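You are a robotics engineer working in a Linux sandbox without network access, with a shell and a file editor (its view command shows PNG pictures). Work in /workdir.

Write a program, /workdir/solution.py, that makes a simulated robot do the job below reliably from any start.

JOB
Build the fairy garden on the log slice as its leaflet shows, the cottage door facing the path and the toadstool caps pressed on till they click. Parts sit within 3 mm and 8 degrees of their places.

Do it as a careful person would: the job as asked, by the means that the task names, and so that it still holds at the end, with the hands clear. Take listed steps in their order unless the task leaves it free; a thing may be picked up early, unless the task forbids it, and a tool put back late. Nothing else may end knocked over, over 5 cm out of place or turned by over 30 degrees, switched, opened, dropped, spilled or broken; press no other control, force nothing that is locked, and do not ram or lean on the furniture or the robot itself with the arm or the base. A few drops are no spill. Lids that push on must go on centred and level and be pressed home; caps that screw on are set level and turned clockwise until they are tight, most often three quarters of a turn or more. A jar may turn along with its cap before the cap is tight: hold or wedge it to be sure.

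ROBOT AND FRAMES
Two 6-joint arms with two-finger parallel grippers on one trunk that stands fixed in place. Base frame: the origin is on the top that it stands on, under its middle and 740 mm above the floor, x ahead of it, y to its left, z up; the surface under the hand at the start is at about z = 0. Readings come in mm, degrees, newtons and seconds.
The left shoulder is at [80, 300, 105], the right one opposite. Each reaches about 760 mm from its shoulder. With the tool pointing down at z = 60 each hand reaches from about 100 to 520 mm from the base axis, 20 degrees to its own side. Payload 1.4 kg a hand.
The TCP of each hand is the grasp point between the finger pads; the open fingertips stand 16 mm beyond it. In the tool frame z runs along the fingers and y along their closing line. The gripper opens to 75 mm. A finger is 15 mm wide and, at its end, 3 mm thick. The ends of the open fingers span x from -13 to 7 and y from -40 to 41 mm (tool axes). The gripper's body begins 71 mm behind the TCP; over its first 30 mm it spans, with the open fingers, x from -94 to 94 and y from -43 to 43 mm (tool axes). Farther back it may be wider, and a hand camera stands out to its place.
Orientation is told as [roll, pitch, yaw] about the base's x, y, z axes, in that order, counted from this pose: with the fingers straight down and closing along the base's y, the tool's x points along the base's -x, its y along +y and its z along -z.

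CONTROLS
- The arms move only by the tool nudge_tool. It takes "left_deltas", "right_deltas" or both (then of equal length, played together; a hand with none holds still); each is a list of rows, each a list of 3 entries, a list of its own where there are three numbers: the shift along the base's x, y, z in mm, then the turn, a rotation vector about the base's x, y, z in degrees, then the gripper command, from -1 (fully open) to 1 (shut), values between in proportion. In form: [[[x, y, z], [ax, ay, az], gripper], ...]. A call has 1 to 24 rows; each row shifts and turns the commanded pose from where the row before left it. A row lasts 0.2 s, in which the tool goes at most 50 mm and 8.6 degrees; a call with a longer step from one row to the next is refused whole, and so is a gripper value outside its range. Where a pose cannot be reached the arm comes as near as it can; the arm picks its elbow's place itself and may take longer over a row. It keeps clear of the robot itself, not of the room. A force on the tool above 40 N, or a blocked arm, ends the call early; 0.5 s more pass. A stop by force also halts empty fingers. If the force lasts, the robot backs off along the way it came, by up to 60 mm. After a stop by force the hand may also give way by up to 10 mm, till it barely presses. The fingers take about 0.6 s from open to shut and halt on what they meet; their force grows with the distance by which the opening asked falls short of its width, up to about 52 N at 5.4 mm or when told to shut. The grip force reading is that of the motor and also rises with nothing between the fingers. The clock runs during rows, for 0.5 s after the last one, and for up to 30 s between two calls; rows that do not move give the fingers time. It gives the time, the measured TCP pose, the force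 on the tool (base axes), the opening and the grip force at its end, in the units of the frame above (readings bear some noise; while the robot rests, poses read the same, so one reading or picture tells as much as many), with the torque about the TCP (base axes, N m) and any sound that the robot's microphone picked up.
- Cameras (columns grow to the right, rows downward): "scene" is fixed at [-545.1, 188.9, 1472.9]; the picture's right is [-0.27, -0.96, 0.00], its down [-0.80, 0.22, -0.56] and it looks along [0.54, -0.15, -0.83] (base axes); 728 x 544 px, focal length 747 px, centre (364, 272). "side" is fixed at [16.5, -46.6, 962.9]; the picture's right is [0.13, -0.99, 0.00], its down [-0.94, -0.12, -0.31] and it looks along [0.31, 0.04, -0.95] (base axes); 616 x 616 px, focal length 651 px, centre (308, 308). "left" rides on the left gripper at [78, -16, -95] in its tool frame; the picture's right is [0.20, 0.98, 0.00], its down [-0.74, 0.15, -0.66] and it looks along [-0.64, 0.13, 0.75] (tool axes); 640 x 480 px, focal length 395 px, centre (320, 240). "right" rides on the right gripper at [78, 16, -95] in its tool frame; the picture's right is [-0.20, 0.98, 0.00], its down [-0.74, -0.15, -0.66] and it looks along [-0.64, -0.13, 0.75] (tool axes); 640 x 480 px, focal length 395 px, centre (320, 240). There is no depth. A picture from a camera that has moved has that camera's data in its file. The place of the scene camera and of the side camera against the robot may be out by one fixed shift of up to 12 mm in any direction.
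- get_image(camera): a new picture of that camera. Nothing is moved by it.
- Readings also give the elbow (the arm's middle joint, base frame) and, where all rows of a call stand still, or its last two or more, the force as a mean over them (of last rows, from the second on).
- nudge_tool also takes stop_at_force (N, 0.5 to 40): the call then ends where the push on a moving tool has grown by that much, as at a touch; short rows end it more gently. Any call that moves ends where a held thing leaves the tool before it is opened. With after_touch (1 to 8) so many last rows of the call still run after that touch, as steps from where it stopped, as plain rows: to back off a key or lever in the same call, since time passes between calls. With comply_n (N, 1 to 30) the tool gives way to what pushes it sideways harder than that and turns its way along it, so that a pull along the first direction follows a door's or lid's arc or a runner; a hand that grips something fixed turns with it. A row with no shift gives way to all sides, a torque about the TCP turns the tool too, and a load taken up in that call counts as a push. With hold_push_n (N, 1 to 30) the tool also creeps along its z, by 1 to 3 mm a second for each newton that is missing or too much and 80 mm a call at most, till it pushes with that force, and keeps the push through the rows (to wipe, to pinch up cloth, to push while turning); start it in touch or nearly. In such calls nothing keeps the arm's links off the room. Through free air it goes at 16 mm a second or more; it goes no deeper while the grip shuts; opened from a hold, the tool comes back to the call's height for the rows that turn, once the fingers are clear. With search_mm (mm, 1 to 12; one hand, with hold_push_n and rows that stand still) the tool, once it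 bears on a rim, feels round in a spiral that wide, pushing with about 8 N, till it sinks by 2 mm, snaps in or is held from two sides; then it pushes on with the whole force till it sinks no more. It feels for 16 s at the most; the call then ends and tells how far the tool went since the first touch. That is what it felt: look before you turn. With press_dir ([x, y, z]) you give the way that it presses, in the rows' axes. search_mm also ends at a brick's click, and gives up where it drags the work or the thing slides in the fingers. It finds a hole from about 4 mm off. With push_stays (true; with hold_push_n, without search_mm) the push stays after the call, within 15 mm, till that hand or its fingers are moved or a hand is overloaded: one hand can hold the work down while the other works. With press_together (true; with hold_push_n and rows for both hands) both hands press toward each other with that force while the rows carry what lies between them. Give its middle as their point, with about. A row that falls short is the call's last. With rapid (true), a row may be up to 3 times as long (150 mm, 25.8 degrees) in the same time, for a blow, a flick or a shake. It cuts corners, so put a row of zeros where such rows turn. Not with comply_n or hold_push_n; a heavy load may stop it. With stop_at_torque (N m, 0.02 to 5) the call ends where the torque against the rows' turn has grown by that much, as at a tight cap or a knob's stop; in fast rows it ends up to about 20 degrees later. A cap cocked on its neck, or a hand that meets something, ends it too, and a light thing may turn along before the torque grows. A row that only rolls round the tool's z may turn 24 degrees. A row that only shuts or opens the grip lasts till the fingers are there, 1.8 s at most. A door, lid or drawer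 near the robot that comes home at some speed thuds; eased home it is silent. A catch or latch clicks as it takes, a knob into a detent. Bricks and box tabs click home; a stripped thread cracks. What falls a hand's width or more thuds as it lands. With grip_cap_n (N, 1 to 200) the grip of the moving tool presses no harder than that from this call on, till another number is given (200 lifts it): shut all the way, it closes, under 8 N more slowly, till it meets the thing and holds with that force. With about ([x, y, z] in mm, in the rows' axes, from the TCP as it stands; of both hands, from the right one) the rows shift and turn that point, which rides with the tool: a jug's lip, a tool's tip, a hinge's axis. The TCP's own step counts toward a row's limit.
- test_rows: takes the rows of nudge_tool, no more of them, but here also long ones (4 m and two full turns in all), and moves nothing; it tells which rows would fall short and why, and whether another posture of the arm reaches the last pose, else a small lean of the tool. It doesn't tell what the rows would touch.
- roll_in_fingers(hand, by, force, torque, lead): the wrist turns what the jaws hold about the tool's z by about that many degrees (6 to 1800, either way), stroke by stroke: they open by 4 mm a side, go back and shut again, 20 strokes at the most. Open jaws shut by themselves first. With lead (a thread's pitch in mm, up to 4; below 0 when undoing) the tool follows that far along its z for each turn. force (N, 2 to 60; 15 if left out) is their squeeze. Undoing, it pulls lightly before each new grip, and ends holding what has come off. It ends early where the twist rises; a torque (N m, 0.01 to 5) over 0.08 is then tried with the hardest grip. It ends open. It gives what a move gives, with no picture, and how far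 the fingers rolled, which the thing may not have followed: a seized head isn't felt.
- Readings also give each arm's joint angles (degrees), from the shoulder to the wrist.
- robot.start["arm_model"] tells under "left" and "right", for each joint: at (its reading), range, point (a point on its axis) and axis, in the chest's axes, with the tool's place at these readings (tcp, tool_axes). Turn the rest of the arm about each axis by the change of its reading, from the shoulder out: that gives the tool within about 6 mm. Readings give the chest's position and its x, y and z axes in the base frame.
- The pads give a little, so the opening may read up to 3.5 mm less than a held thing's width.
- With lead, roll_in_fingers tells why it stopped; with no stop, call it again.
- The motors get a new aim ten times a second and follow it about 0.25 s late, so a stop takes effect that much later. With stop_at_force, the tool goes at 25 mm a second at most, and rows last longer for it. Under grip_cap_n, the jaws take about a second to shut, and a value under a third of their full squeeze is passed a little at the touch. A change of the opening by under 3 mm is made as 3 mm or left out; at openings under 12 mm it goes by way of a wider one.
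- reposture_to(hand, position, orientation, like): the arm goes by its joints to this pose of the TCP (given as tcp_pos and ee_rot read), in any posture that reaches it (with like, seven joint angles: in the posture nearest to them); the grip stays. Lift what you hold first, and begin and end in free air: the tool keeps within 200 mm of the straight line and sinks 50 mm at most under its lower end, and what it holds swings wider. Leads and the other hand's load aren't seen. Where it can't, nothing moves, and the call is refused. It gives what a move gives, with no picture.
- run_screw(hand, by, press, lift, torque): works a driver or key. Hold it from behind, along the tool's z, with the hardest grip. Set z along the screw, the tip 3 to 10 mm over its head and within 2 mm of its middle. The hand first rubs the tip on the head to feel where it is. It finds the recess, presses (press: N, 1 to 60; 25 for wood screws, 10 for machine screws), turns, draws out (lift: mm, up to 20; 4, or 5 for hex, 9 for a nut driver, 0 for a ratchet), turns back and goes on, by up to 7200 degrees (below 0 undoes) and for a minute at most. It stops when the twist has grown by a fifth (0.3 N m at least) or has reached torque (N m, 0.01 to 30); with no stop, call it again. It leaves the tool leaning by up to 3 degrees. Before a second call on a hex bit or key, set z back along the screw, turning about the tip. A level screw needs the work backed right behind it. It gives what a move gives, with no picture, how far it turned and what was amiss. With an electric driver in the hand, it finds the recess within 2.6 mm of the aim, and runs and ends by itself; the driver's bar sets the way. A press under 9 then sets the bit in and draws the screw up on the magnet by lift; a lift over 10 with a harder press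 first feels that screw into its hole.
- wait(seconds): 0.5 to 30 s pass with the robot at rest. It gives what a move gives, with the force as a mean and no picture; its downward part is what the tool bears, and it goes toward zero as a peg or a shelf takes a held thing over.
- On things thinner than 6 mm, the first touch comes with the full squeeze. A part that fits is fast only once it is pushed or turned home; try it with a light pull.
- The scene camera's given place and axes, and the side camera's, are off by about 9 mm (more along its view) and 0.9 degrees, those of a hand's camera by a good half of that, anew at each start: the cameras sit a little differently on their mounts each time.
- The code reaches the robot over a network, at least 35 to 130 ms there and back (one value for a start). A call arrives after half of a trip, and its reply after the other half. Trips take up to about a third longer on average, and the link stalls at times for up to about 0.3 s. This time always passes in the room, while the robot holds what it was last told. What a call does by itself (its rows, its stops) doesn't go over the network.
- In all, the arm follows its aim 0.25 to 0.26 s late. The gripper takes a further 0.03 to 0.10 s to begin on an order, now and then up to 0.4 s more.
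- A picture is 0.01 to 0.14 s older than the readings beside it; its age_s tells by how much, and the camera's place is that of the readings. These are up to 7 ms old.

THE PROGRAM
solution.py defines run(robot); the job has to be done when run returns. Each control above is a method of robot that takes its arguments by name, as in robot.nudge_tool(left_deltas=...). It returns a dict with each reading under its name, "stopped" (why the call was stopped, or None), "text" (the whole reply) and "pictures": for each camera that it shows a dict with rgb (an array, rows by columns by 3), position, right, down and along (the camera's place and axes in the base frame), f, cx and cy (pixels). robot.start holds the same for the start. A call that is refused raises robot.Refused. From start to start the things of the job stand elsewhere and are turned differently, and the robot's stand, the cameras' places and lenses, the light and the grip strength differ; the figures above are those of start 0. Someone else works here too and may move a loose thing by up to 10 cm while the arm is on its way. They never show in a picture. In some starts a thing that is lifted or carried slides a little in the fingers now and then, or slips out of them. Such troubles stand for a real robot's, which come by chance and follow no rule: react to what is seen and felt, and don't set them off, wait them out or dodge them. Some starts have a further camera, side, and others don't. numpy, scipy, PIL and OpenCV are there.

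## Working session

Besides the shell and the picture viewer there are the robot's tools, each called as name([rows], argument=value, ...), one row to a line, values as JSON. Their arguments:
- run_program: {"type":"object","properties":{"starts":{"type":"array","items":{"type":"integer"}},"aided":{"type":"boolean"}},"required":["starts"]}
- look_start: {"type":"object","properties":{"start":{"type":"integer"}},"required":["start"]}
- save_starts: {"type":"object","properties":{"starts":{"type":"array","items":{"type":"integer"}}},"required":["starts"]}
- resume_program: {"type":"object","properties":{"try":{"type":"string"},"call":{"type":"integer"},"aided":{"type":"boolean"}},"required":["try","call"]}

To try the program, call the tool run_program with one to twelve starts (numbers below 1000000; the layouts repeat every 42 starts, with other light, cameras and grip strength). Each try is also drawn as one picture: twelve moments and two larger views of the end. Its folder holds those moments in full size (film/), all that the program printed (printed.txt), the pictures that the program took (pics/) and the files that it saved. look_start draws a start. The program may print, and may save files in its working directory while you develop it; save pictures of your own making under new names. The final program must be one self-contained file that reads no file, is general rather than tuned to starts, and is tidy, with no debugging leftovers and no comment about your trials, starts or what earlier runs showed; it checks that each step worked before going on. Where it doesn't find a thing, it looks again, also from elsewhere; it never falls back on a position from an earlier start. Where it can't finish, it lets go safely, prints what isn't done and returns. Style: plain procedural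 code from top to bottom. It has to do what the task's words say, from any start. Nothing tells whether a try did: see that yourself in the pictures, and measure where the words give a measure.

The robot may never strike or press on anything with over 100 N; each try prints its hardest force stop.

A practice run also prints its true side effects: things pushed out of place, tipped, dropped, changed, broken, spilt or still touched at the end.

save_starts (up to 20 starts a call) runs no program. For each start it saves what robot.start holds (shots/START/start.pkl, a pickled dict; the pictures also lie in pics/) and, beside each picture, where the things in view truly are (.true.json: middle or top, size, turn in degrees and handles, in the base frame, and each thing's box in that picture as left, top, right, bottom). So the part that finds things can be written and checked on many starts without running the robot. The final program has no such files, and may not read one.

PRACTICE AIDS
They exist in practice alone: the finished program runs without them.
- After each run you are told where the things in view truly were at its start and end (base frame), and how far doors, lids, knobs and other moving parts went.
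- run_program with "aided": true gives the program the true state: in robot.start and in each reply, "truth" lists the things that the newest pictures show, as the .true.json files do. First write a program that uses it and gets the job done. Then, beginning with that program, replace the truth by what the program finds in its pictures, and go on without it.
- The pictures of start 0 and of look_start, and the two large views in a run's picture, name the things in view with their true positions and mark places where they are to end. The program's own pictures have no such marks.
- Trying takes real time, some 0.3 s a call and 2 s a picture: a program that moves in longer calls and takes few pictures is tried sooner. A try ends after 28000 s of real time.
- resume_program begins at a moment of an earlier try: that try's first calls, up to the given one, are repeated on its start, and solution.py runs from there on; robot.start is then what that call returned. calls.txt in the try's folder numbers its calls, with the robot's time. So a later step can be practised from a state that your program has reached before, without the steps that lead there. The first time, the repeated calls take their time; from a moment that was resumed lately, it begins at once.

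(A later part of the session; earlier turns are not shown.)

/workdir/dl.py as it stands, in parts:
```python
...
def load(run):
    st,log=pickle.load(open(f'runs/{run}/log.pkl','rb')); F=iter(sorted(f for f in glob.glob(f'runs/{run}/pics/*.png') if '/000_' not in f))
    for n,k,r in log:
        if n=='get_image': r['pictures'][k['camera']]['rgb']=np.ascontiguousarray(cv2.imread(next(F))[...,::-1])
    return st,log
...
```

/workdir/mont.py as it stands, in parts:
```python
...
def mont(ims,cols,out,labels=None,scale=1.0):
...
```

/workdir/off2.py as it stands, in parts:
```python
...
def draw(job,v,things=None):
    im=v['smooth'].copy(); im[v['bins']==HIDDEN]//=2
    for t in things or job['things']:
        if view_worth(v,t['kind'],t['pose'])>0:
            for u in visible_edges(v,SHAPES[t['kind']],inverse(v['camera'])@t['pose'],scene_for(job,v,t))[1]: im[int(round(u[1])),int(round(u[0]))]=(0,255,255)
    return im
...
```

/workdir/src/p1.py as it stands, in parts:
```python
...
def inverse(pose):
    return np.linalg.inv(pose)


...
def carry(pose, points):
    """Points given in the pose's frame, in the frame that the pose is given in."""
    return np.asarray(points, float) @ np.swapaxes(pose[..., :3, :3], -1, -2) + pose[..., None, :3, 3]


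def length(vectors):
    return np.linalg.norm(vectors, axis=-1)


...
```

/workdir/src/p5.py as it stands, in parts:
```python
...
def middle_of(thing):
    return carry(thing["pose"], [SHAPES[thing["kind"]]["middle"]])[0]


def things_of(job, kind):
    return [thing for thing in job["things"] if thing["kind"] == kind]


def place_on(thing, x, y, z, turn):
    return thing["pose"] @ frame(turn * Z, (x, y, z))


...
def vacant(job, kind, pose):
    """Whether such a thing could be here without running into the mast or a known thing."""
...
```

```bash
cd /workdir; cat src/p5.py
```

```text
# ---------------------------------------------------------------- views, and what they tell of the arms

def read_pose(reply, hand):
    turn = Rotation.from_euler("xyz", reply[hand + "_ee_rot"], degrees=True).as_rotvec(degrees=True)
    return frame(turn, reply[hand + "_tcp_pos"]) @ DOWN


def joints_now(job, hand):
    return solve_joints(hand, read_pose(job["reply"], hand))


def opening_now(job, hand):
    return job["reply"][hand + "_grip_width"]


def tool_now(job, hand):
    return true_tool(hand, joints_now(job, hand), job["errors"][hand])


def view_of(rgb, focal):
    smooth = cv2.GaussianBlur(rgb, (0, 0), 0.6)
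    return {"smooth": smooth, "bins": colour_bins(smooth), "focal": focal, "centre": (np.array(rgb.shape[1::-1]) - 1) / 2}


def take_view(job, hand):
    """A new picture from a hand's camera, with the camera's pose and how that depends on the arm's errors."""
    picture = job["robot"].get_image(camera=hand)["pictures"][hand]
    joints, errors = joints_now(job, hand), job["errors"][hand]
    camera = true_camera(hand, joints, errors)
    nudged = np.array([true_camera(hand, joints, errors + 0.01 * change) for change in np.eye(len(errors))])
    view = {**view_of(picture["rgb"], picture["f"]), "hand": hand, "joints": joints, "camera": camera,
            "slopes": twist(inverse(camera) @ nudged).T / 0.01, "opening": opening_now(job, hand),
            "other joints": joints_now(job, OTHER[hand])}
    job["views"].append(view)
    return view


def hide_robot(job, view):
    """Marks the pixels that show the robot itself, and the picture's border, as hidden."""
    hand, other = view["hand"], OTHER[view["hand"]]
    mask = np.ones(view["bins"].shape, np.uint8)
    mask[3:round(0.85 * len(mask)), 3:-3] = 0
    fingers = [corners for _, corners in finger_pieces(view["opening"], 62)]
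    paint(view, mask, fingers, inverse(true_mount(hand, job["errors"][hand])))
    for centres, radii in (arm_balls(hand, view["joints"], job["errors"][hand], np.zeros((0, 4))),
                           arm_balls(other, view["other joints"], job["errors"][other], hand_balls(other, 75)),
                           (MAST_BALLS[:, :3], MAST_BALLS[:, 3])):
        centres = carry(inverse(view["camera"]), centres)
        for centre, radius in zip(centres, radii):
            if centre[2] > 2 * radius:
                cv2.circle(mask, project(view, centre).astype(int).tolist(), int(radius * view["focal"] / centre[2]), 1, -1)
    view["bins"][mask > 0] = HIDDEN


def find_mount(job, hand):
    """Finds how the camera sits on its hand, from the open fingers in the mean of its pictures so far."""
    views = [view for view in job["views"] if view["hand"] == hand]
    view = view_of(np.uint8(np.mean([view["smooth"] for view in views], 0)), views[0]["focal"])
    pieces = finger_pieces(np.mean([view["opening"] for view in views]), 42)
    shape = solid([placed(piece, inverse(CAMERA_MOUNT[hand])) for piece in pieces])
    view["bins"][round(0.8 * len(view["bins"])):] = HIDDEN
    starts = [match_colours(view, shape, shifted(depth * Z), [], 20)[2] for depth in range(-15, 16, 5)]
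    fit = max((fit_edges(view, shape, np.eye(4), [], np.eye(4), np.diag([0.3] * 3 + [6] * 3) ** 2, start, 8) for start in starts),
              key=lambda fit: fit["edges"])
    say("mount", hand, twist(inverse(fit["pose"])), fit["edges"], fit["count"])
    if fit["edges"] < 0.4:
        raise Setback("the " + hand + " fingers weren't found in their camera's pictures")
    job["errors"][hand][MOUNT] = job["usual errors"][hand][MOUNT] = twist(inverse(fit["pose"]))


def sighting_slopes(job, view, thing, pivot):
    """How a thing's pose in a view, about the pivot, depends on the arms' errors and the landmarks' places."""
    slopes = np.zeros((6, 48 + 3 * len(job["landmarks"])))
    slopes[:, 24 * HANDS.index(view["hand"]):][:, :24] = -adjoint(inverse(pivot)) @ view["slopes"]
    slopes[2:5, 48 + 3 * thing["number"]:][:, :3] = np.eye(3)
    return slopes


def sighting_noise(pivot):
    """What the model of the arm leaves unexplained in a single view, in degrees and mm."""
    return np.repeat([0.15, 0.35 + 0.0012 * length(pivot[:3, 3])], 3)


def add_sighting(job, view, thing, fit):
    noise = sighting_noise(fit["pivot"])
    strengths, ways = np.linalg.eigh(fit["information"] * np.outer(noise, noise))
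    strengths = np.maximum(strengths, 1e-6)
    weights = np.sqrt(strengths / (1 + strengths))
    job["sightings"].append({
        "view": view, "thing": thing, "before": inverse(fit["pivot"]), "after": inverse(fit["pose"]) @ fit["pivot"],
        "root": weights[:, None] * ways.T / noise, "offset": weights / strengths * (ways.T @ (fit["pull"] * noise)),
        "slopes": sighting_slopes(job, view, thing, fit["pivot"])})
    adjust(job)


def adjust(job):
    """Brings the arms' errors and the landmarks' places into line with all sightings."""
    sightings, count = job["sightings"], len(job["landmarks"])
    stiffness = np.concatenate([ERROR_SPREAD, ERROR_SPREAD, np.tile((5, 25, 25), count)]) ** -2.0
    slopes = np.zeros((len(sightings), 6, len(stiffness)))
    for rows, sighting in zip(slopes, sightings):
        rows[:, :sighting["slopes"].shape[1]] = sighting["root"] @ sighting["slopes"]
    for _ in range(4):
        misfits = np.zeros((len(sightings), 6))
        if sightings:
            before, cameras, poses, after, roots, offsets = map(np.array, zip(*[
                (s["before"], s["view"]["camera"], s["thing"]["pose"], s["after"], s["root"], s["offset"]) for s in sightings]))
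            misfits = (roots @ twist(before @ inverse(cameras) @ poses @ after)[..., None])[..., 0] - offsets
        flat = slopes.reshape(-1, len(stiffness))
        weighted = flat.T * np.repeat(1 / (1 + (misfits ** 2).sum(1) / 12), 6)
        job["covariance"] = np.linalg.inv(weighted @ flat + np.diag(stiffness))
        strayed = np.concatenate([job["errors"][hand] - job["usual errors"][hand] for hand in HANDS] + [np.zeros(3 * count)])
        step = -job["covariance"] @ (weighted @ misfits.ravel() + stiffness * strayed)
        for thing, (turn, x, y) in zip(job["landmarks"], step[48:].reshape(-1, 3)):
            thing["pose"] = frame(turn * Z, middle_of(thing) + (x, y, 0)) @ shifted(-middle_of(thing)) @ thing["pose"]
        for hand, change in zip(HANDS, step[:48].reshape(2, -1)):
            job["errors"][hand] += change
            views = [view for view in job["views"] if view["hand"] == hand]
            for view, camera in zip(views, true_camera(hand, np.array([view["joints"] for view in views]), job["errors"][hand])):
                view["camera"] = camera
        if abs(flat @ step).max(initial=0) < 1:
            break
    job["misfits"] = misfits


# ---------------------------------------------------------------- things

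def middle_of(thing):
    return carry(thing["pose"], [SHAPES[thing["kind"]]["middle"]])[0]


def things_of(job, kind):
    return [thing for thing in job["things"] if thing["kind"] == kind]


def place_on(thing, x, y, z, turn):
    return thing["pose"] @ frame(turn * Z, (x, y, z))


def add_thing(job, kind, pose):
    """Enters a thing at rest. It serves as a landmark for good, also after it has left its place."""
    thing = {"kind": kind, "pose": pose, "number": len(job["landmarks"])}
    job["landmarks"].append(thing)
    job["things"].append(thing)
    adjust(job)
    return thing


def forget(job, thing):
    job["things"] = [other for other in job["things"] if other is not thing]


def scene_for(job, view, thing):
    """The other things that lie near the line of sight to this one, in the camera's frame."""
    shape, back, scene = SHAPES[thing["kind"]], inverse(view["camera"]), []
    way = unit(middle_of(thing) - view["camera"][:3, 3])
    for other in job["things"]:
        aside = length(np.cross(way, middle_of(other) - view["camera"][:3, 3]))
        if other is not thing and aside < shape["radius"] + SHAPES[other["kind"]]["radius"]:
            scene.append((SHAPES[other["kind"]], back @ other["pose"]))
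    return scene


def view_worth(view, kind, pose):
    """How well a view would show such a thing: the share of it that is in the picture, and less from afar."""
    points = carry(inverse(view["camera"]) @ pose, SHAPES[kind]["skin"][::10])
    if points[:, 2].min() < 30:
        return 0
    return np.mean(bins_at(view, project(view, points)) != HIDDEN) ** 2 * 300 / points[:, 2].mean()


def best_views(views, kind, pose, count):
    worth = np.array([view_worth(view, kind, pose) for view in views])
    return [views[index] for index in np.argsort(-worth)[:count] if worth[index] > 0.12]


def measure(view, kind, pose, others, pivot, covariance):
    """Fits a kind's shape near its expected pose. The fit's quality is about 1 where the thing is there."""
    shape = SHAPES[kind]
    spreads = np.sqrt(np.diag(covariance))
    reach = 2 + 3 * spreads[3:].max()
    start = match_colours(view, shape, pose, others, reach)[2]
    slack = (1 + np.radians(spreads[:3].max()) * shape["radius"]) * view["focal"] / pivot[2, 3]
    fit = fit_edges(view, shape, pose, others, pivot, covariance, start, np.clip(1.5 * slack, 3, 9))
    score, share, _ = match_colours(view, shape, fit["pose"], others, 0.01)
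    return {**fit, "share": share, "colours": score / (share + 0.02), "quality": fit["edges"] * score / (share + 0.02)}


def sight(job, view, thing):
    """Measures a thing at rest in a view, as far around its expected pose as that is in doubt."""
    back = inverse(view["camera"])
    pivot = back @ shifted(middle_of(thing))
    slopes = sighting_slopes(job, view, thing, pivot)
    covariance = slopes @ job["covariance"] @ slopes.T + np.diag(2 * sighting_noise(pivot)) ** 2
    return measure(view, thing["kind"], back @ thing["pose"], scene_for(job, view, thing), pivot, covariance)


# ---------------------------------------------------------------- finding things

CELL = 5
MAP_X, MAP_Y = np.arange(-250, 900, CELL), np.arange(-850, 851, CELL)
CELLS = grid(MAP_X, MAP_Y, [0]).astype(np.float32)


def map_bins(view, height):
    """The colour bins that a view has for the map's cells at this height."""
    points = carry(inverse(view["camera"]) @ shifted(height * Z), CELLS)
    return bins_at(view, project(view, points)).reshape(len(MAP_X), -1)


def covered_by(view, things):
    mask = np.zeros(view["bins"].shape, np.uint8)
    for thing in things:
        paint(view, mask, SHAPES[thing["kind"]]["pieces"], inverse(view["camera"]) @ thing["pose"])
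    return mask


def likely_spots(job, views, kind, count):
    """The places where the kind's colour stands out most in a patch of its size, apart from known things."""
    shape, colour = SHAPES[kind], COLOUR_NAMES.index(KINDS[kind][0])
    height = min(shape["middle"][2] + 5, 36)
    bins = np.array([map_bins({**view, "bins": np.where(covered_by(view, job["things"]), HIDDEN, view["bins"])}, height) for view in views])
    seen = bins != HIDDEN
    share = np.float32((LIKENESS[bins, colour] + seen).sum(0) / (2 * seen.sum(0) + 1))
    size = np.sqrt(np.ptp(shape["corners"][:, :2], axis=0).prod()) / 3 / CELL
    blobs = cv2.GaussianBlur(share, (0, 0), size) - cv2.GaussianBlur(share, (0, 0), 2.5 * size)
    peaks = np.nonzero(((blobs >= cv2.dilate(blobs, np.ones((2 * int(size) + 5,) * 2))) & (blobs > 0.05)).ravel())[0]
    return CELLS[peaks[np.argsort(-blobs.ravel()[peaks])][:count]].astype(float)


def rest_poses(kind, spot):
    """The ways in which such a thing may rest with its middle over a spot on a level surface."""
    shape, (_, period, rests) = SHAPES[kind], KINDS[kind]
    poses = []
    for rest in rests:
        turns = np.arange(0, period if rest in (UPRIGHT, UPSIDE_DOWN) else 360, 6 if shape["radius"] > 70 else 15)
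        foot = carry(frame(rest), [shape["middle"]])[0] * (1, 1, 0) + carry(frame(rest), shape["corners"])[:, 2].min() * Z
        poses.extend(shifted(spot) @ turned(Z, turns) @ frame(rest, -foot))
    return poses


def level_to(view, matched, pose):
    """The pose moved level so that the camera sees it where it was matched."""
    eye, target = view["camera"][:3, 3], (view["camera"] @ matched)[:3, 3]
    return shifted(eye + (target - eye) * (pose[2, 3] - eye[2]) / (target[2] - eye[2]) - pose[:3, 3]) @ pose


def rank_poses(job, views, kind, poses, reach):
    """The poses that the colours bear out best, with their scores: all are tried in one view, a few in others too."""
    views = best_views(views, kind, poses[0], 4)
    totals, shares = np.zeros(len(poses)), np.full(len(poses), 0.1)
    chosen, poses = range(len(poses)), list(poses)
    for view in views:
        others = scene_for(job, view, {"kind": kind, "pose": poses[0]})
        for index in chosen:
            score, share, matched = match_colours(view, SHAPES[kind], inverse(view["camera"]) @ poses[index], others, reach)
            totals[index] += score
            shares[index] += share
            if view is views[0]:
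                poses[index] = level_to(view, matched, poses[index])
        chosen = sorted(chosen, key=lambda index: -totals[index] / shares[index] - upright_bonus(poses[index]))[:12]
    return totals[chosen[0]] / shares[chosen[0]], [poses[index] for index in chosen]


def upright_bonus(pose):
    return 0.06 * (pose[2, 2] > 0.99)


def mean_quality(fits):
    return sum(fit["quality"] * fit["share"] for fit in fits) / (sum(fit["share"] for fit in fits) + 0.15)


def choose_pose(job, views, kind, poses):
    """Lets the edges decide between the first few poses that differ clearly."""
    distinct = []
    for pose in poses:
        if all(length(twist(inverse(other) @ pose)[:3]) > 40 for other in distinct):
            distinct.append(pose)
    if len(distinct) == 1 or kind == "slice":
        return distinct[0]
    views, marks = best_views(views, kind, poses[0], 3), []
    for pose in distinct[:5]:
        thing, covariance = {"kind": kind, "pose": pose}, np.diag([0.3, 0.3, 6, 3, 3, 0.7]) ** 2
        marks.append(upright_bonus(pose) + mean_quality([
            measure(view, kind, inverse(view["camera"]) @ pose, scene_for(job, view, thing),
                    inverse(view["camera"]) @ shifted(middle_of(thing)), covariance) for view in views]))
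    say("choose", np.array(marks), [twist(p)[:3].round().tolist() for p in distinct[:5]])
    return distinct[np.argmax(marks)]


def confirm(job, views, kind, pose):
    """Enters a thing near this pose, if its shape fits in the views that should show it."""
    known = {key: list(job[key]) for key in ("landmarks", "things", "sightings")}
    thing, fits = add_thing(job, kind, pose), []
    for view in best_views(views, kind, pose, 8):
        fits.append(sight(job, view, thing))
        if fits[-1]["quality"] > GOOD_FIT and fits[-1]["share"] > 0.35:
            add_sighting(job, view, thing, fits[-1])
    thing["quality"] = mean_quality(fits)
    say("confirm", kind, middle_of(thing), thing["quality"], np.array([f["edges"] for f in fits]), np.array([f["colours"] for f in fits]))
    if thing["quality"] > GOOD_FIT:
        return thing
    REJECTED.append((kind, middle_of(thing).round().tolist(), round(float(thing["quality"]), 2)))
    job.update(known)
    adjust(job)
    return None


def vacant(job, kind, pose):
    """Whether such a thing could be here without running into the mast or a known thing."""
    middle = middle_of({"kind": kind, "pose": pose})
    inner = (middle + carry(pose, SHAPES[kind]["corners"][::3])) / 2
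    return length(middle[:2]) > 60 and not any(
        (carry(inverse(thing["pose"]), inner) @ np.swapaxes(SHAPES[thing["kind"]]["faces"][..., :3], 1, 2)
         + SHAPES[thing["kind"]]["faces"][:, None, :, 3] < 0).all(-1).any(0).mean() > 0.3 or length(middle - middle_of(thing)) < 10
        for thing in job["things"])


def identify(job, views, kind, wanted, groups, reach):
    """Tries groups of poses, one group to a place, and gives the things of the kind that turn out to be there."""
    found = []
    ranked = sorted((rank_poses(job, views, kind, poses, reach) for poses in groups), key=lambda pair: -pair[0])
    say(kind, [(round(float(s), 2), *p[0][:2, 3].round().tolist()) for s, p in ranked])
    for score, poses in ranked:
        if score > 0.35 and len(found) < wanted and vacant(job, kind, poses[0]):
            thing = confirm(job, views, kind, choose_pose(job, views, kind, poses))
            found += [thing] if thing else []
    return found


def search(job, views, kind, wanted):
    """Looks for things of a kind in the views, first in the holders' holes, and gives those that it finds."""
    sockets = [[place_on(holder, *socket)] for holder in job["things"] for socket in SOCKETS.get(holder["kind"], {}).get(kind, [])]
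    found = identify(job, views, kind, wanted, sockets, 5)
    if len(found) < wanted:
        groups = [rest_poses(kind, spot) for spot in likely_spots(job, views, kind, wanted - len(found) + 5)]
        found += identify(job, views, kind, wanted - len(found), groups, 50 if kind == "slice" else 18)
    return found
GOOD_FIT = 0.3
REJECTED = []
```

```bash
cd /workdir; cat src/sv_only.py src/dev.py dl.py off2.py tr.py
```

```text
SURVEY = np.array([(-10, -40, 90, 85, 75, 80), (-45, -35, 90, 85, 90, 90), (-50, -25, 95, 85, 35, 110),
                   (-110, -30, 95, 85, 50, 110), (-60, -40, 95, 85, 80, 105), (20, -35, 85, 85, 85, 95),
                   (30, -40, 90, 85, 100, 110), (45, -35, 90, 85, 75, 95), (60, -35, 95, 85, 65, 105),
                   (85, -40, 90, 85, 90, 95), (-20, -35, 90, 85, 105, -95)])
def read_pose(reply, hand):
    turn = Rotation.from_euler("xyz", reply[hand + "_ee_rot"], degrees=True).as_rotvec(degrees=True)
    return frame(turn, reply[hand + "_tcp_pos"]) @ DOWN
def raised(hand, joints):
    place = read_tool(hand, joints)[:3, 3]
    return np.append(solve_joints(hand, frame(-SIDE[hand] * joints[0] * Z, (*place[:2], 315)) @ turned(Y, -38) @ DOWN)[:5], joints[5])
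def go(job, hand, goal):
    start = solve_joints(hand, read_pose(job["reply"], hand))
    T = read_tool(hand, np.linspace(start, goal, 50)); d = twist(inverse(T[:-1]) @ T[1:])
    n = int(max(length(d[:, :3]).max() * 49 / 7.5, length(d[:, 3:]).max() * 49 / 35)) + 1
    T = read_tool(hand, np.linspace(start, goal, n + 1))
    rows = [[s.tolist(), t.tolist(), -1] for s, t in zip(np.diff(T[:, :3, 3], axis=0), twist(T[1:] @ inverse(T[:-1]))[:, :3])] + [[[0, 0, 0], [0, 0, 0], -1]]
    while rows:
        job["reply"] = r = job["robot"].nudge_tool(**{hand + "_deltas": rows[:24]}); rows = rows[24:]
        if r["stopped"] or any("reach" in k for k in r): say(hand, goal, r["text"][:300])
def run(robot):
    job = {"robot": robot, "reply": robot.start}
    for hand in HANDS:
        go(job, hand, raised(hand, solve_joints(hand, read_pose(job["reply"], hand))))
        go(job, hand, np.array([-10, -35, 95, 80, 90, 0.]))
    for hand in HANDS:
        for joints in SURVEY:
            go(job, hand, joints); robot.get_image(camera=hand)
        go(job, hand, np.array([-20, -35, 95, 80, 90, 0.]))


# ---- development wrapper
import pickle, time, traceback
class Logged:
    def __init__(self, robot):
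        self.robot, self.log, self.Refused = robot, [], robot.Refused
        self.start = {k: v for k, v in robot.start.items() if k != "truth"}
    def __getattr__(self, name):
        def call(**kw):
            try:
                r = getattr(self.robot, name)(**kw)
            except self.Refused as e:
                self.log.append((name, kw, str(e))); raise
            self.log.append((name, kw, {**r, "pictures": {c: {k: v for k, v in p.items() if k != "rgb"} for c, p in r.get("pictures", {}).items()}}))
            NOW[:] = [r.get("time_s", NOW[0]), len(self.log)]
            return {k: v for k, v in r.items() if k != "truth"}
        return call
NOW = [0, 0]
def say(*a):
    with open("say.txt", "a") as f:
        print("%d %.0fs" % (NOW[1], NOW[0]), *[np.round(x, 2).tolist() if isinstance(x, (np.ndarray, float, np.floating)) else x for x in a], file=f)
plain_run = run
def run(robot):
    logged = Logged(robot)
    try:
        plain_run(logged)
    except Exception:
        say(traceback.format_exc()); print(traceback.format_exc()[-600:])
    say("cpu", time.process_time())
    pickle.dump(({**robot.start, "pictures": {}}, logged.log), open("log.pkl", "wb"))
import pickle,glob,numpy as np,cv2,json
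from scipy.spatial.transform import Rotation
KIND={'log slice':'slice','fairy cottage':'cottage','cottage roof':'roof','chimney pot':'pot','toy lantern':'lantern','toadstool stem':'stem','picket fence':'fence','rose arch':'arch','toadstool cap':'cap','fence holder':'fence holder','peg holder':'peg holder'}
def load(run):
    st,log=pickle.load(open(f'runs/{run}/log.pkl','rb')); F=iter(sorted(f for f in glob.glob(f'runs/{run}/pics/*.png') if '/000_' not in f))
    for n,k,r in log:
        if n=='get_image': r['pictures'][k['camera']]['rgb']=np.ascontiguousarray(cv2.imread(next(F))[...,::-1])
    return st,log
def truth0(run):
    from tr import things
    s=int(run.split('start')[1]); D={}
    st,log=pickle.load(open(f'runs/{run}/log.pkl','rb'))
    for T in [st.get('truth',[])]+[r.get('truth',[]) for n,k,r in log[:50] if n=='get_image']+[things(s%42)]:
        for t in T:
            if t['name'] in KIND and not any(u['name']==t['name'] and np.hypot(*(np.array(u['centre'])-t['centre'])[:2])<6 for u in D.values()): D[len(D)]=t
    return list(D.values())
import time,sys,os
os.environ['OPENBLAS_NUM_THREADS']='1'
for f in('p1','p1b','p2','p3','p4','p5'): exec(compile(open(f'src/{f}.py').read(),f,'exec'))
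cv2.setNumThreads(1)
from dl import *; from mont import mont
VERB=True
def say(*a):
    if VERB: print(*[np.round(x, 2).tolist() if isinstance(x, (np.ndarray, float, np.floating)) else x for x in a])
class One:
    def get_image(s,camera): return s.r
def survey_job(run):
    st,log=load(run); R=One(); job=dict(robot=R,reply=st,errors={h:USUAL_ERRORS.copy() for h in HANDS},views=[],landmarks=[],things=[],sightings=[]); job['usual errors']={h:USUAL_ERRORS.copy() for h in HANDS}
    for n,k,r in log:
        if n=='get_image':
            R.r=r; take_view(job,k['camera'])['i']=len(job['views'])-1
            if len(job['views'])==22: break
        elif 'left_tcp_pos' in r: job['reply']=r
    for h in HANDS: find_mount(job,h)
    adjust(job)
    for v in job['views']: hide_robot(job,v)
    return job
def compare(job,run):
    T=truth0(run); A=[];Bq=[];out=[]; used=set()
    for t in job['things']:
        c=[(length(np.array(u['centre'][:2])-middle_of(t)[:2]),i) for i,u in enumerate(T) if KIND[u['name']]==t['kind']]
        if c and min(c)[0]<30: used.add(min(c)[1]); A.append((t,T[min(c)[1]]))
        else: out.append('FALSE %s %s q%.2f'%(t['kind'],middle_of(t).round(),t['quality']))
    out+=['MISS %s %s'%(u['name'],u['centre']) for i,u in enumerate(T) if i not in used]
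    if len(A)>2:
        a=np.array([middle_of(t)[:2] for t,u in A])@[1,1j]; b=np.array([u['centre'][:2] for t,u in A])@[1,1j]; r=((b-b.mean())*np.conj(a-a.mean())).sum(); r/=abs(r); e=abs((a-a.mean())*r-(b-b.mean()))
        for (t,u),x in zip(A,e):
            tilt=angle_between(t['pose'][:3,2],Z); per=KINDS[t['kind']][1]; dy=(twist(t['pose'])[2]+np.degrees(np.angle(r))-u['yaw']+per/2)%per-per/2
            if abs(tilt-u['tilt'])>10 or (per>15 and abs(dy)>4) or x>4 or abs(middle_of(t)[2]-u['centre'][2])>5: out.append('OFF %s d%.1f tilt %d/%d dyaw %d z %d'%(t['kind'],x,tilt,u['tilt'],dy,middle_of(t)[2]))
        out.insert(0,'gauge %.1f %.2f err %.1f/%.1f minq %.2f'%(abs(a.mean()-b.mean()),np.degrees(np.angle(r)),np.median(e),e.max(),min(t['quality'] for t,u in A)))
    return out
def draw(job,v,things=None):
    im=v['smooth'].copy(); im[v['bins']==HIDDEN]//=2
    for t in things or job['things']:
        if view_worth(v,t['kind'],t['pose'])>0:
            for u in visible_edges(v,SHAPES[t['kind']],inverse(v['camera'])@t['pose'],scene_for(job,v,t))[1]: im[int(round(u[1])),int(round(u[0]))]=(0,255,255)
    return im
WANT={'slice':1,'fence holder':1,'peg holder':1,'roof':1,'cottage':1,'cap':3,'stem':3,'arch':1,'fence':2,'lantern':1,'pot':1}
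if __name__=='__main__':
    VERB=len(sys.argv)==2
    for s in sys.argv[1:]:
        t0=time.time(); run='011_start'+s; job=survey_job(run)
        for k,n in WANT.items(): search(job,job['views'],k,n)
        print(s,'%.0fs'%(time.time()-t0),len(job['sightings']),np.percentile(length(job['misfits']),[50,90]).round(1),compare(job,run),REJECTED,' '.join('%s%d'%(t['kind'][:3],100*t['quality']) for t in job['things']),flush=True); REJECTED.clear()
        job['robot']=None; pickle.dump(job,open(f'v/job{s}.pkl','wb'))
import json,glob,numpy as np
def things(s):
    D={}
    for f in sorted(glob.glob(f'shots/{s}/pics/*.true.json')):
        for t in json.load(open(f))['things']: D[(t['name'],tuple(t['centre']))]=t
    return list(D.values())
```

View /workdir/start0/pics/000_scene.png

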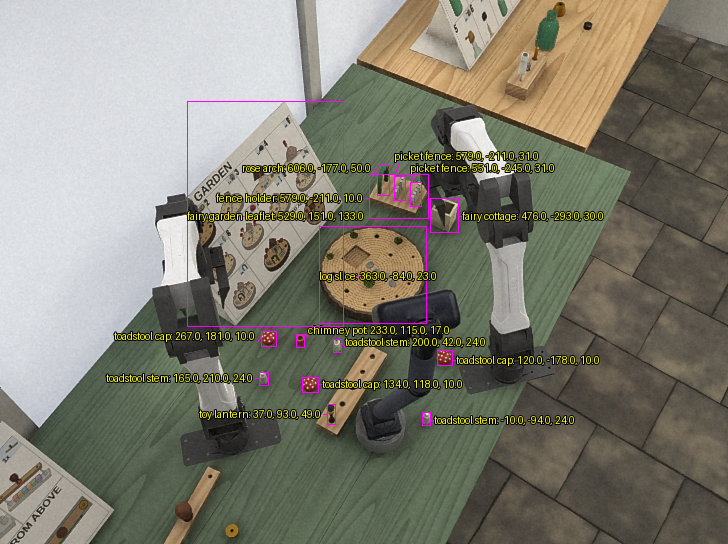

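```bash
cd /workdir; cat mont.py; ls runs | tr '\n' ' '; ls runs/011_start0 runs/011_start0/pics; cat runs/011_start0/calls.txt | head -20; ls v | tr '\n' ' '
```

```text
import sys,pickle,numpy as np,cv2
def mont(ims,cols,out,labels=None,scale=1.0):
    h=max(i.shape[0] for i in ims);w=max(i.shape[1] for i in ims)
    rows=(len(ims)+cols-1)//cols
    M=np.zeros((rows*h,cols*w,3),np.uint8)
    for k,i in enumerate(ims):
        i=np.ascontiguousarray(i).copy()
        if i.ndim==2: i=np.dstack([i]*3)
        if labels: cv2.putText(i,str(labels[k]),(4,18),0,0.6,(255,0,255),2)
        M[k//cols*h:k//cols*h+i.shape[0],k%cols*w:k%cols*w+i.shape[1]]=i
    if scale!=1: M=cv2.resize(M,None,fx=scale,fy=scale,interpolation=cv2.INTER_AREA if scale<1 else cv2.INTER_CUBIC)
    cv2.imwrite(out,M[...,::-1])
if __name__=='__main__':
    cam=sys.argv[1]; ss=[int(x) for x in sys.argv[2].split(',')]
    mont([pickle.load(open(f'shots/{s}/start.pkl','rb'))['pictures'][cam]['rgb'] for s in ss],3,'v/m_%s.png'%cam,ss)
002_start1 005_start23 006_start4 006_start6 007_start4 008_start6 009_start6 010_start4 010_start5 010_start6 010_start7 011_start0 011_start1 011_start14 011_start17 011_start19 011_start2 011_start21 011_start24 011_start3 011_start30 011_start34 011_start4 runs/011_start0:
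calls.txt
film
film.png
log.pkl
pics
printed.txt
say.txt
solution.py

runs/011_start0/pics:
000_left.json
000_left.png
000_right.json
000_right.png
000_scene.json
000_scene.png
000_side.json
000_side.png
008_left.json
008_left.png
010_left.json
010_left.png
013_left.json
013_left.png
015_left.json
015_left.png
018_left.json
018_left.png
020_left.json
020_left.png
022_left.json
022_left.png
025_left.json
025_left.png
027_left.json
027_left.png
029_left.json
029_left.png
032_left.json
032_left.png
036_right.json
036_right.png
038_right.json
038_right.png
041_right.json
041_right.png
043_right.json
043_right.png
046_right.json
046_right.png
048_right.json
048_right.png
050_right.json
050_right.png
053_right.json
053_right.png
055_right.json
055_right.png
057_right.json
057_right.png
060_right.json
060_right.png
1 2.0 s nudge_tool
2 3.4 s nudge_tool
3 5.6 s nudge_tool
4 7.6 s nudge_tool
5 10.6 s nudge_tool
6 10.7 s get_image
7 13.1 s nudge_tool
8 13.2 s get_image
9 15.8 s nudge_tool
10 15.9 s get_image
11 18.7 s nudge_tool
12 19.0 s get_image
13 21.2 s nudge_tool
14 21.3 s get_image
15 24.5 s nudge_tool
16 24.6 s get_image
17 25.9 s nudge_tool
18 26.0 s get_image
19 28.0 s nudge_tool
20 28.1 s get_image
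a.png a0.png a1.png b.png col0.pkl col17.pkl job0.pkl job1.pkl job14.pkl job17.pkl job19.pkl job2.pkl job21.pkl job24.pkl job3.pkl job30.pkl job34.pkl job4.pkl m_scene.png m_side.png 
```

```bash
cd /workdir; python off2.py 0 2>&1 | cut -c1-420
```

```text
mount left [0.05, 0.27, 0.15, 3.43, 2.35, -2.73] 0.53 421
mount right [0.61, 0.03, 0.13, 0.46, -0.41, -5.23] 0.55 403
slice []
slice [(0.76, 370.0, -69.0), (0.3, 55.0, 23.0), (0.2, 895.0, 640.0), (0.2, 662.0, 356.0), (0.15, 805.0, -756.0)]
confirm slice [351.8, -83.88, 26.5] 0.68 [0.83, 0.83, 0.84, 0.88, 0.83, 0.86, 0.75, 0.77] [0.86, 0.83, 0.85, 0.86, 0.83, 0.83, 0.89, 0.78]
fence holder []
fence holder [(0.66, 569.0, -215.0), (0.47, 928.0, -479.0), (0.46, 667.0, -739.0), (0.44, 122.0, 14.0), (0.3, 665.0, 370.0), (0.25, 505.0, 140.0)]
choose [0.54, 0.16] [[0.0, 0.0, 138.0], [0.0, 0.0, 84.0]]
confirm fence holder [565.6, -211.31, 10.0] 0.51 [0.78, 0.76, 0.78, 0.78, 0.82, 0.82, 0.72, 0.79] [0.53, 0.71, 0.71, 0.74, 0.64, 0.77, 0.45, 0.76]
peg holder []
peg holder [(0.59, 104.0, 20.0), (0.4, 652.0, -692.0), (0.34, 897.0, -466.0), (0.22, 475.0, 121.0), (0.21, 573.0, 6.0), (0.14, 670.0, 370.0)]
confirm peg holder [107.44, 10.23, 10.0] 0.45 [0.74, 0.65, 0.73, 0.69, 0.71, 0.57, 0.71, 0.57] [0.7, 0.64, 0.62, 0.68, 0.73, 0.74, 0.63, 0.61]
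roof []
roof [(0.9, 595.0, -352.0), (0.47, -93.0, 435.0), (0.17, 887.0, 104.0)]
choose [0.62, 0.32, 0.26, 0.23] [[0.0, 0.0, 135.0], [0.0, 0.0, 45.0], [0.0, 0.0, 90.0], [29.0, 17.0, -117.0]]
confirm roof [595.7, -352.32, 19.2] 0.57 [0.69, 0.63, 0.65, 0.71, 0.67, 0.51] [0.92, 0.89, 0.91, 0.91, 0.87, 0.91]
cottage []
cottage [(0.76, 464.0, -290.0), (0.61, 717.0, 70.0), (0.48, 358.0, 210.0), (0.45, -217.0, -798.0), (0.36, 100.0, -411.0), (0.34, 881.0, -652.0)]
choose [0.66, 0.39, 0.47, 0.42, 0.2] [[0.0, 0.0, 45.0], [0.0, 0.0, 135.0], [-69.0, 166.0, -0.0], [-0.0, -0.0, -135.0], [0.0, 0.0, 90.0]]
confirm cottage [462.58, -292.93, 30.05] 0.61 [0.92, 0.9, 0.86, 0.85, 0.93, 0.83, 0.82, 0.73] [0.76, 0.57, 0.8, 0.76, 0.68, 0.67, 0.77, 0.82]
cap []
cap [(0.69, 253.0, 182.0), (0.66, 119.0, 116.0), (0.65, 103.0, -177.0), (0.49, -130.0, 421.0), (0.23, 360.0, 226.0), (0.22, 895.0, 120.0), (0.17, -3.0, -332.0), (0.14, -125.0, -429.0)]
choose [0.45, 0.53] [[-180.0, -0.0, -0.0], [0.0, 0.0, 0.0]]
confirm cap [256.13, 181.01, 9.5] 0.46 [0.81, 0.82, 0.82, 0.89, 0.85, 0.89, 0.93] [0.67, 0.59, 0.58, 0.53, 0.5, 0.49, 0.53]
choose [0.43, 0.51] [[-180.0, -0.0, -0.0], [0.0, 0.0, 0.0]]
confirm cap [123.09, 118.21, 9.5] 0.48 [0.76, 0.87, 0.89, 0.92, 0.91] [0.56, 0.64, 0.49, 0.58, 0.55]
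choose [0.45, 0.53] [[-180.0, -0.0, -0.0], [0.0, 0.0, 0.0]]
confirm cap [107.19, -178.1, 9.5] 0.5 [0.86, 0.88, 0.92, 0.95] [0.57, 0.58, 0.54, 0.59]
stem []
stem [(0.72, 28.0, 45.0), (0.72, -61.0, -33.0), (0.66, 157.0, 211.0), (0.65, -21.0, -94.0), (0.63, 188.0, 43.0), (0.57, 576.0, -253.0), (0.56, 599.0, -224.0), (0.41, -45.0, -282.0)]
choose [0.28, 0.26, 0.16, 0.05] [[0.0, -131.0, -124.0], [93.0, 0.0, 0.0], [0.0, 0.0, 0.0], [43.0, -104.0, -99.0]]
confirm stem [-59.14, 11.14, 8.0] 0.19 [0.44, 0.31] [0.68, 0.34]
choose [0.53, 0.13, 0.1, 0.09, 0.09] [[0.0, 0.0, 0.0], [84.0, -48.0, -46.0], [43.0, 104.0, 99.0], [92.0, -12.0, -12.0], [0.0, -131.0, -124.0]]
confirm stem [155.17, 210.35, 23.5] 0.48 [0.77, 0.69, 0.75, 0.79, 0.75, 0.69, 0.73] [0.65, 0.64, 0.7, 0.66, 0.72, 0.61, 0.62]
choose [0.47, 0.14, 0.08, 0.1, 0.08] [[0.0, 0.0, 0.0], [0.0, -131.0, -124.0], [91.0, -24.0, -23.0], [54.0, 93.0, 89.0], [78.0, -60.0, -57.0]]
confirm stem [-21.52, -93.15, 23.5] 0.41 [0.65, 0.57, 0.77] [0.63, 0.6, 0.7]
choose [0.46, 0.12, 0.11, 0.12, 0.13] [[0.0, 0.0, 0.0], [63.0, 83.0, 78.0], [78.0, -60.0, -57.0], [91.0, -24.0, -23.0], [30.0, 114.0, 108.0]]
confirm stem [188.18, 42.47, 23.5] 0.46 [0.68, 0.72, 0.83, 0.74, 0.87, 0.71, 0.73, 0.66] [0.7, 0.54, 0.5, 0.68, 0.61, 0.59, 0.69, 0.73]
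arch [(0.66, 595.0, -176.0), (-0.01, 563.0, -211.0), (-0.03, 538.0, -246.0)]
confirm arch [593.96, -176.93, 49.5] 0.42 [0.66, 0.75, 0.7, 0.71, 0.63, 0.68, 0.75, 0.78] [0.52, 0.62, 0.64, 0.72, 0.69, 0.43, 0.64, 0.72]
fence [(0.83, 568.0, -211.0), (0.82, 540.0, -243.0), (0.04, 594.0, -175.0)]
confirm fence [538.41, -244.39, 32.25] 0.46 [0.78, 0.66, 0.65, 0.64, 0.49, 0.56, 0.68, 0.63] [0.83, 0.75, 0.82, 0.79, 0.68, 0.75, 0.61, 0.64]
fence [(0.53, 5.0, -307.0), (0.52, 3.0, 9.0), (0.51, 616.0, -245.0), (0.48, -13.0, -289.0), (0.43, -115.0, 592.0), (0.34, -40.0, -5.0)]
choose [0.08, 0.06, 0.08, 0.08] [[88.0, -24.0, -24.0], [30.0, 110.0, 110.0], [69.0, 69.0, 69.0], [69.0, -69.0, -69.0]]
confirm fence [-4.66, -339.47, 3.4] 0.08 [0.18] [0.53]
choose [0.07, 0.05, 0.03] [[85.0, -35.0, -35.0], [30.0, 110.0, 110.0], [62.0, 80.0, 80.0]]
confirm fence [-28.96, -305.31, 3.4] 0.07 [0.17] [0.51]
choose [0.06, 0.05, 0.04, 0.04] [[42.0, 101.0, 101.0], [85.0, -35.0, -35.0], [42.0, -101.0, -101.0], [81.0, 47.0, 47.0]]
confirm fence [-98.95, 608.81, 3.4] 0.11 [0.26] [0.49]
lantern [(0.05, 49.0, 72.0), (0.04, 80.0, 42.0), (0.04, 139.0, -22.0), (0.01, 110.0, 10.0), (-0.02, 169.0, -50.0)]
lantern [(0.3, 489.0, 22.0), (0.26, 412.0, 147.0), (0.26, 511.0, -6.0), (0.24, 428.0, 130.0), (0.22, -24.0, 576.0), (0.1, 801.0, 670.0)]
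pot [(0.09, 53.0, 68.0), (0.07, 80.0, 39.0), (0.03, 168.0, -47.0), (0.02, 138.0, -19.0), (0.0, 108.0, 11.0)]
pot [(0.74, 224.0, 115.0), (0.5, -93.0, 408.0), (0.49, -93.0, 408.0), (0.49, -103.0, 431.0), (0.15, 621.0, 30.0)]
choose [0.74, 0.2, 0.14, 0.09, 0.06] [[0.0, 0.0, 0.0], [-180.0, -0.0, -0.0], [60.0, -78.0, -82.0], [78.0, -45.0, -48.0], [29.0, -107.0, -113.0]]
confirm pot [222.55, 115.46, 17.05] 0.62 [0.96, 0.95, 0.93, 0.84, 0.9, 0.87, 0.88, 0.93] [0.8, 0.77, 0.68, 0.73, 0.72, 0.61, 0.61, 0.62]
0 24s 95 [1.5 2.4] ['gauge 9.6 -0.01 err 2.5/29.4 minq 0.41', 'MISS toy lantern [37.0, 93.0, 49.0]', 'MISS picket fence [579.0, -211.0, 31.0]', 'OFF peg holder d29.4 tilt 0/0 dyaw 0 z 10'] [('stem', [-59.0, 11.0, 8.0], 0.19), ('fence', [-5.0, -339.0, 3.0], 0.08), ('fence', [-29.0, -305.0, 3.0], 0.07), ('fence', [-99.0, 609.0, 3.0], 0.11)] sli68 fen51 peg44 roo56 cot60 cap46 cap47 cap49 ste47 ste40 ste45 arc42 fen45 p
```

```bash
cd /workdir; cat > show.py <<'E'
from off2 import *
job=pickle.load(open(f'v/job{sys.argv[1]}.pkl','rb'))
idx=[int(x) for x in sys.argv[2].split(',')] if len(sys.argv)>2 else range(len(job['views']))
mont([draw(job,job['views'][i]) for i in idx],5 if len(idx)>9 else 3 if len(idx)>4 else 2,'v/a.png',list(idx),0.55 if len(idx)>9 else 1)
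E
python show.py 0
```

```text
(no output)
```

View /workdir/v/a.png

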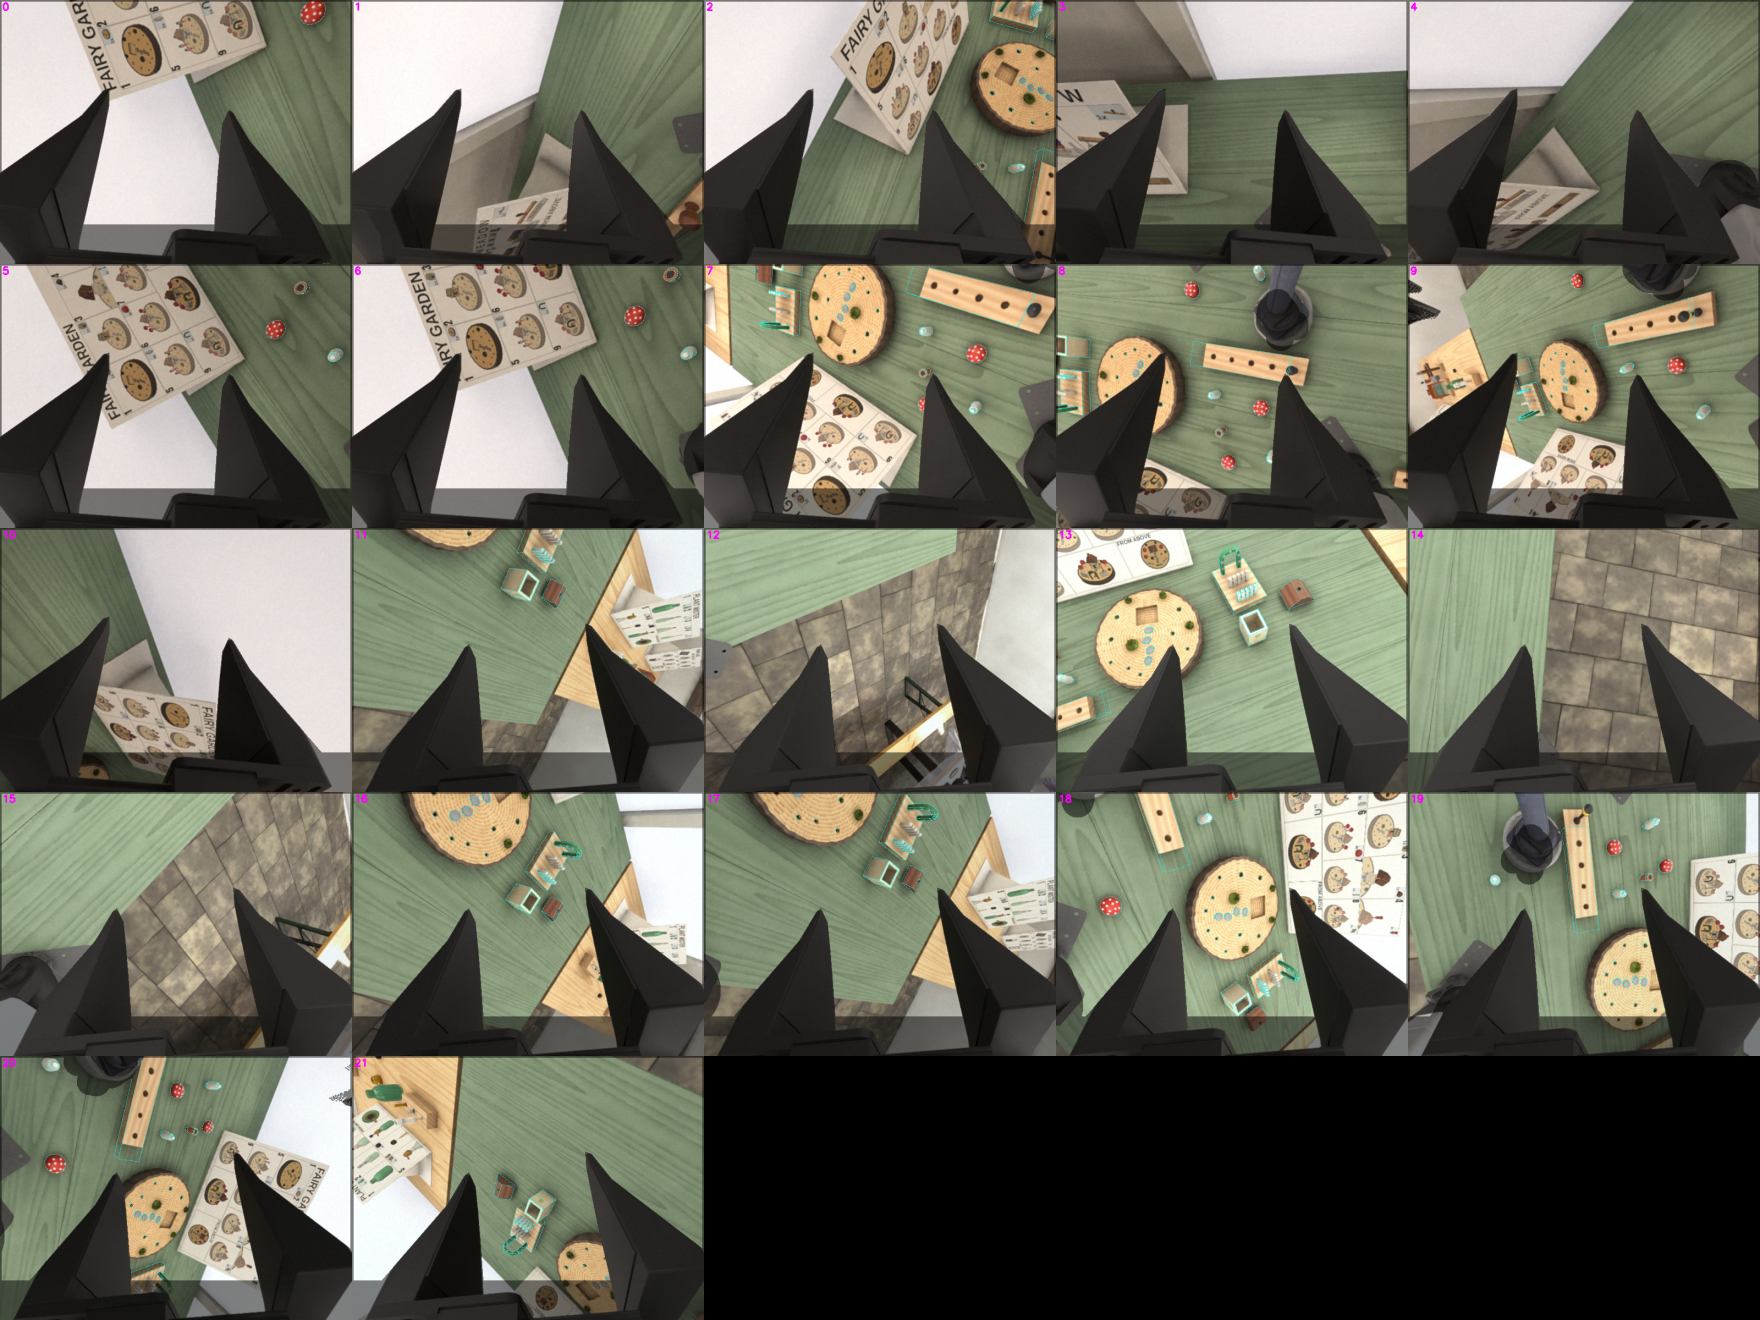

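```bash
cd /workdir; cat > t.py <<'E'
from off2 import *
job=pickle.load(open('v/job0.pkl','rb'))
h=things_of(job,'fence holder')[0]
p=place_on(h,0,0,9,0)
for y in (-44,0,44):
  p=place_on(h,0,y,9,0); kind='fence'
  middle = middle_of({"kind": kind, "pose": p})
  inner = (middle + carry(p, SHAPES[kind]["corners"][::3])) / 2
  print(y,middle,[(t['kind'],(carry(inverse(t["pose"]), inner) @ np.swapaxes(SHAPES[t["kind"]]["faces"][..., :3], 1, 2)+ SHAPES[t["kind"]]["faces"][:, None, :, 3] < 0).all(-1).any(0).mean().round(2),length(middle-middle_of(t)).round()) for t in job['things'] if length(middle-middle_of(t))<80], vacant(job,kind,p))
E
python t.py; python off2.py 3 2>&1 | grep -A12 '^cap \[\]' | cut -c1-300; python show.py 3
```

```text
-44 [ 593.81131462 -176.55787941   32.25      ] [('fence holder', np.float64(0.0), np.float64(49.0)), ('arch', np.float64(0.0), np.float64(17.0))] True
0 [ 566.08648101 -210.72414349   32.25      ] [('fence holder', np.float64(0.0), np.float64(22.0)), ('arch', np.float64(0.0), np.float64(47.0)), ('fence', np.float64(0.0), np.float64(44.0))] True
44 [ 538.36164739 -244.89040757   32.25      ] [('fence holder', np.float64(0.0), np.float64(49.0)), ('fence', np.float64(0.98), np.float64(0.0))] False
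cap []
cap [(0.54, 351.0, 177.0), (0.51, 245.0, 186.0), (0.42, 495.0, 60.0), (0.24, -70.0, 398.0), (0.23, -80.0, -743.0), (0.21, -81.0, -411.0), (0.2, -82.0, -154.0), (0.18, -81.0, -520.0)]
choose [0.41, 0.34] [[0.0, 0.0, 0.0], [-180.0, -0.0, -0.0]]
confirm cap [361.55, 184.78, 9.5] 0.4 [0.87, 0.74, 0.33, 0.94, 0.69, 0.95, 0.93, 0.0] [0.62, 0.55, 0.41, 0.63, 0.56, 0.5, 0.51, 0.64]
choose [0.53, 0.53] [[0.0, 0.0, 0.0], [-180.0, -0.0, -0.0]]
confirm cap [256.99, 195.64, 9.5] 0.3 [0.85, 0.28, 0.27, 0.26, 0.91, 0.93] [0.64, 0.37, 0.36, 0.31, 0.55, 0.55]
choose [0.38, 0.29] [[0.0, 0.0, 0.0], [-180.0, -0.0, -0.0]]
confirm cap [485.2, 12.48, 9.5] 0.03 [0.84, 0.21, 0.25, 0.25, 0.24, 0.22, 0.33] [0.51, -0.09, -0.0, -0.01, -0.0, -0.0, -0.04]
stem []
stem [(0.77, -18.0, -45.0), (0.69, 432.0, -29.0), (0.69, 395.0, -59.0), (0.69, 295.0, -86.0), (0.65, -35.0, -19.0), (0.63, 350.0, -566.0), (0.61, 46.0, -32.0), (0.5, -68.0, 390.0)]
choose [0.63, 0.16, 0.19, 0.16, 0.09] [[0.0, 0.0, 0.0], [92.0, -12.0, -12.0], [30.0, 114.0, 108.0], [16.0, -123.0, -116.0], [84.0, -48.0, -46.0]]
confirm stem [430.6, -29.91, 23.5] 0.52 [0.77, 0.8, 0.84, 0.73, 0.8, 0.76] [0.75, 0.69, 0.78, 0.65, 0.59, 0.63]
choose [0.53, 0.15, 0.08, 0.16, 0.11] [[0.0, 0.0, 0.0], [92.0, -12.0, -12.0], [16.0, -123.0, -116.0], [30.0, 114.0, 108.0], [84.0, -48.0, -46.0]]
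```

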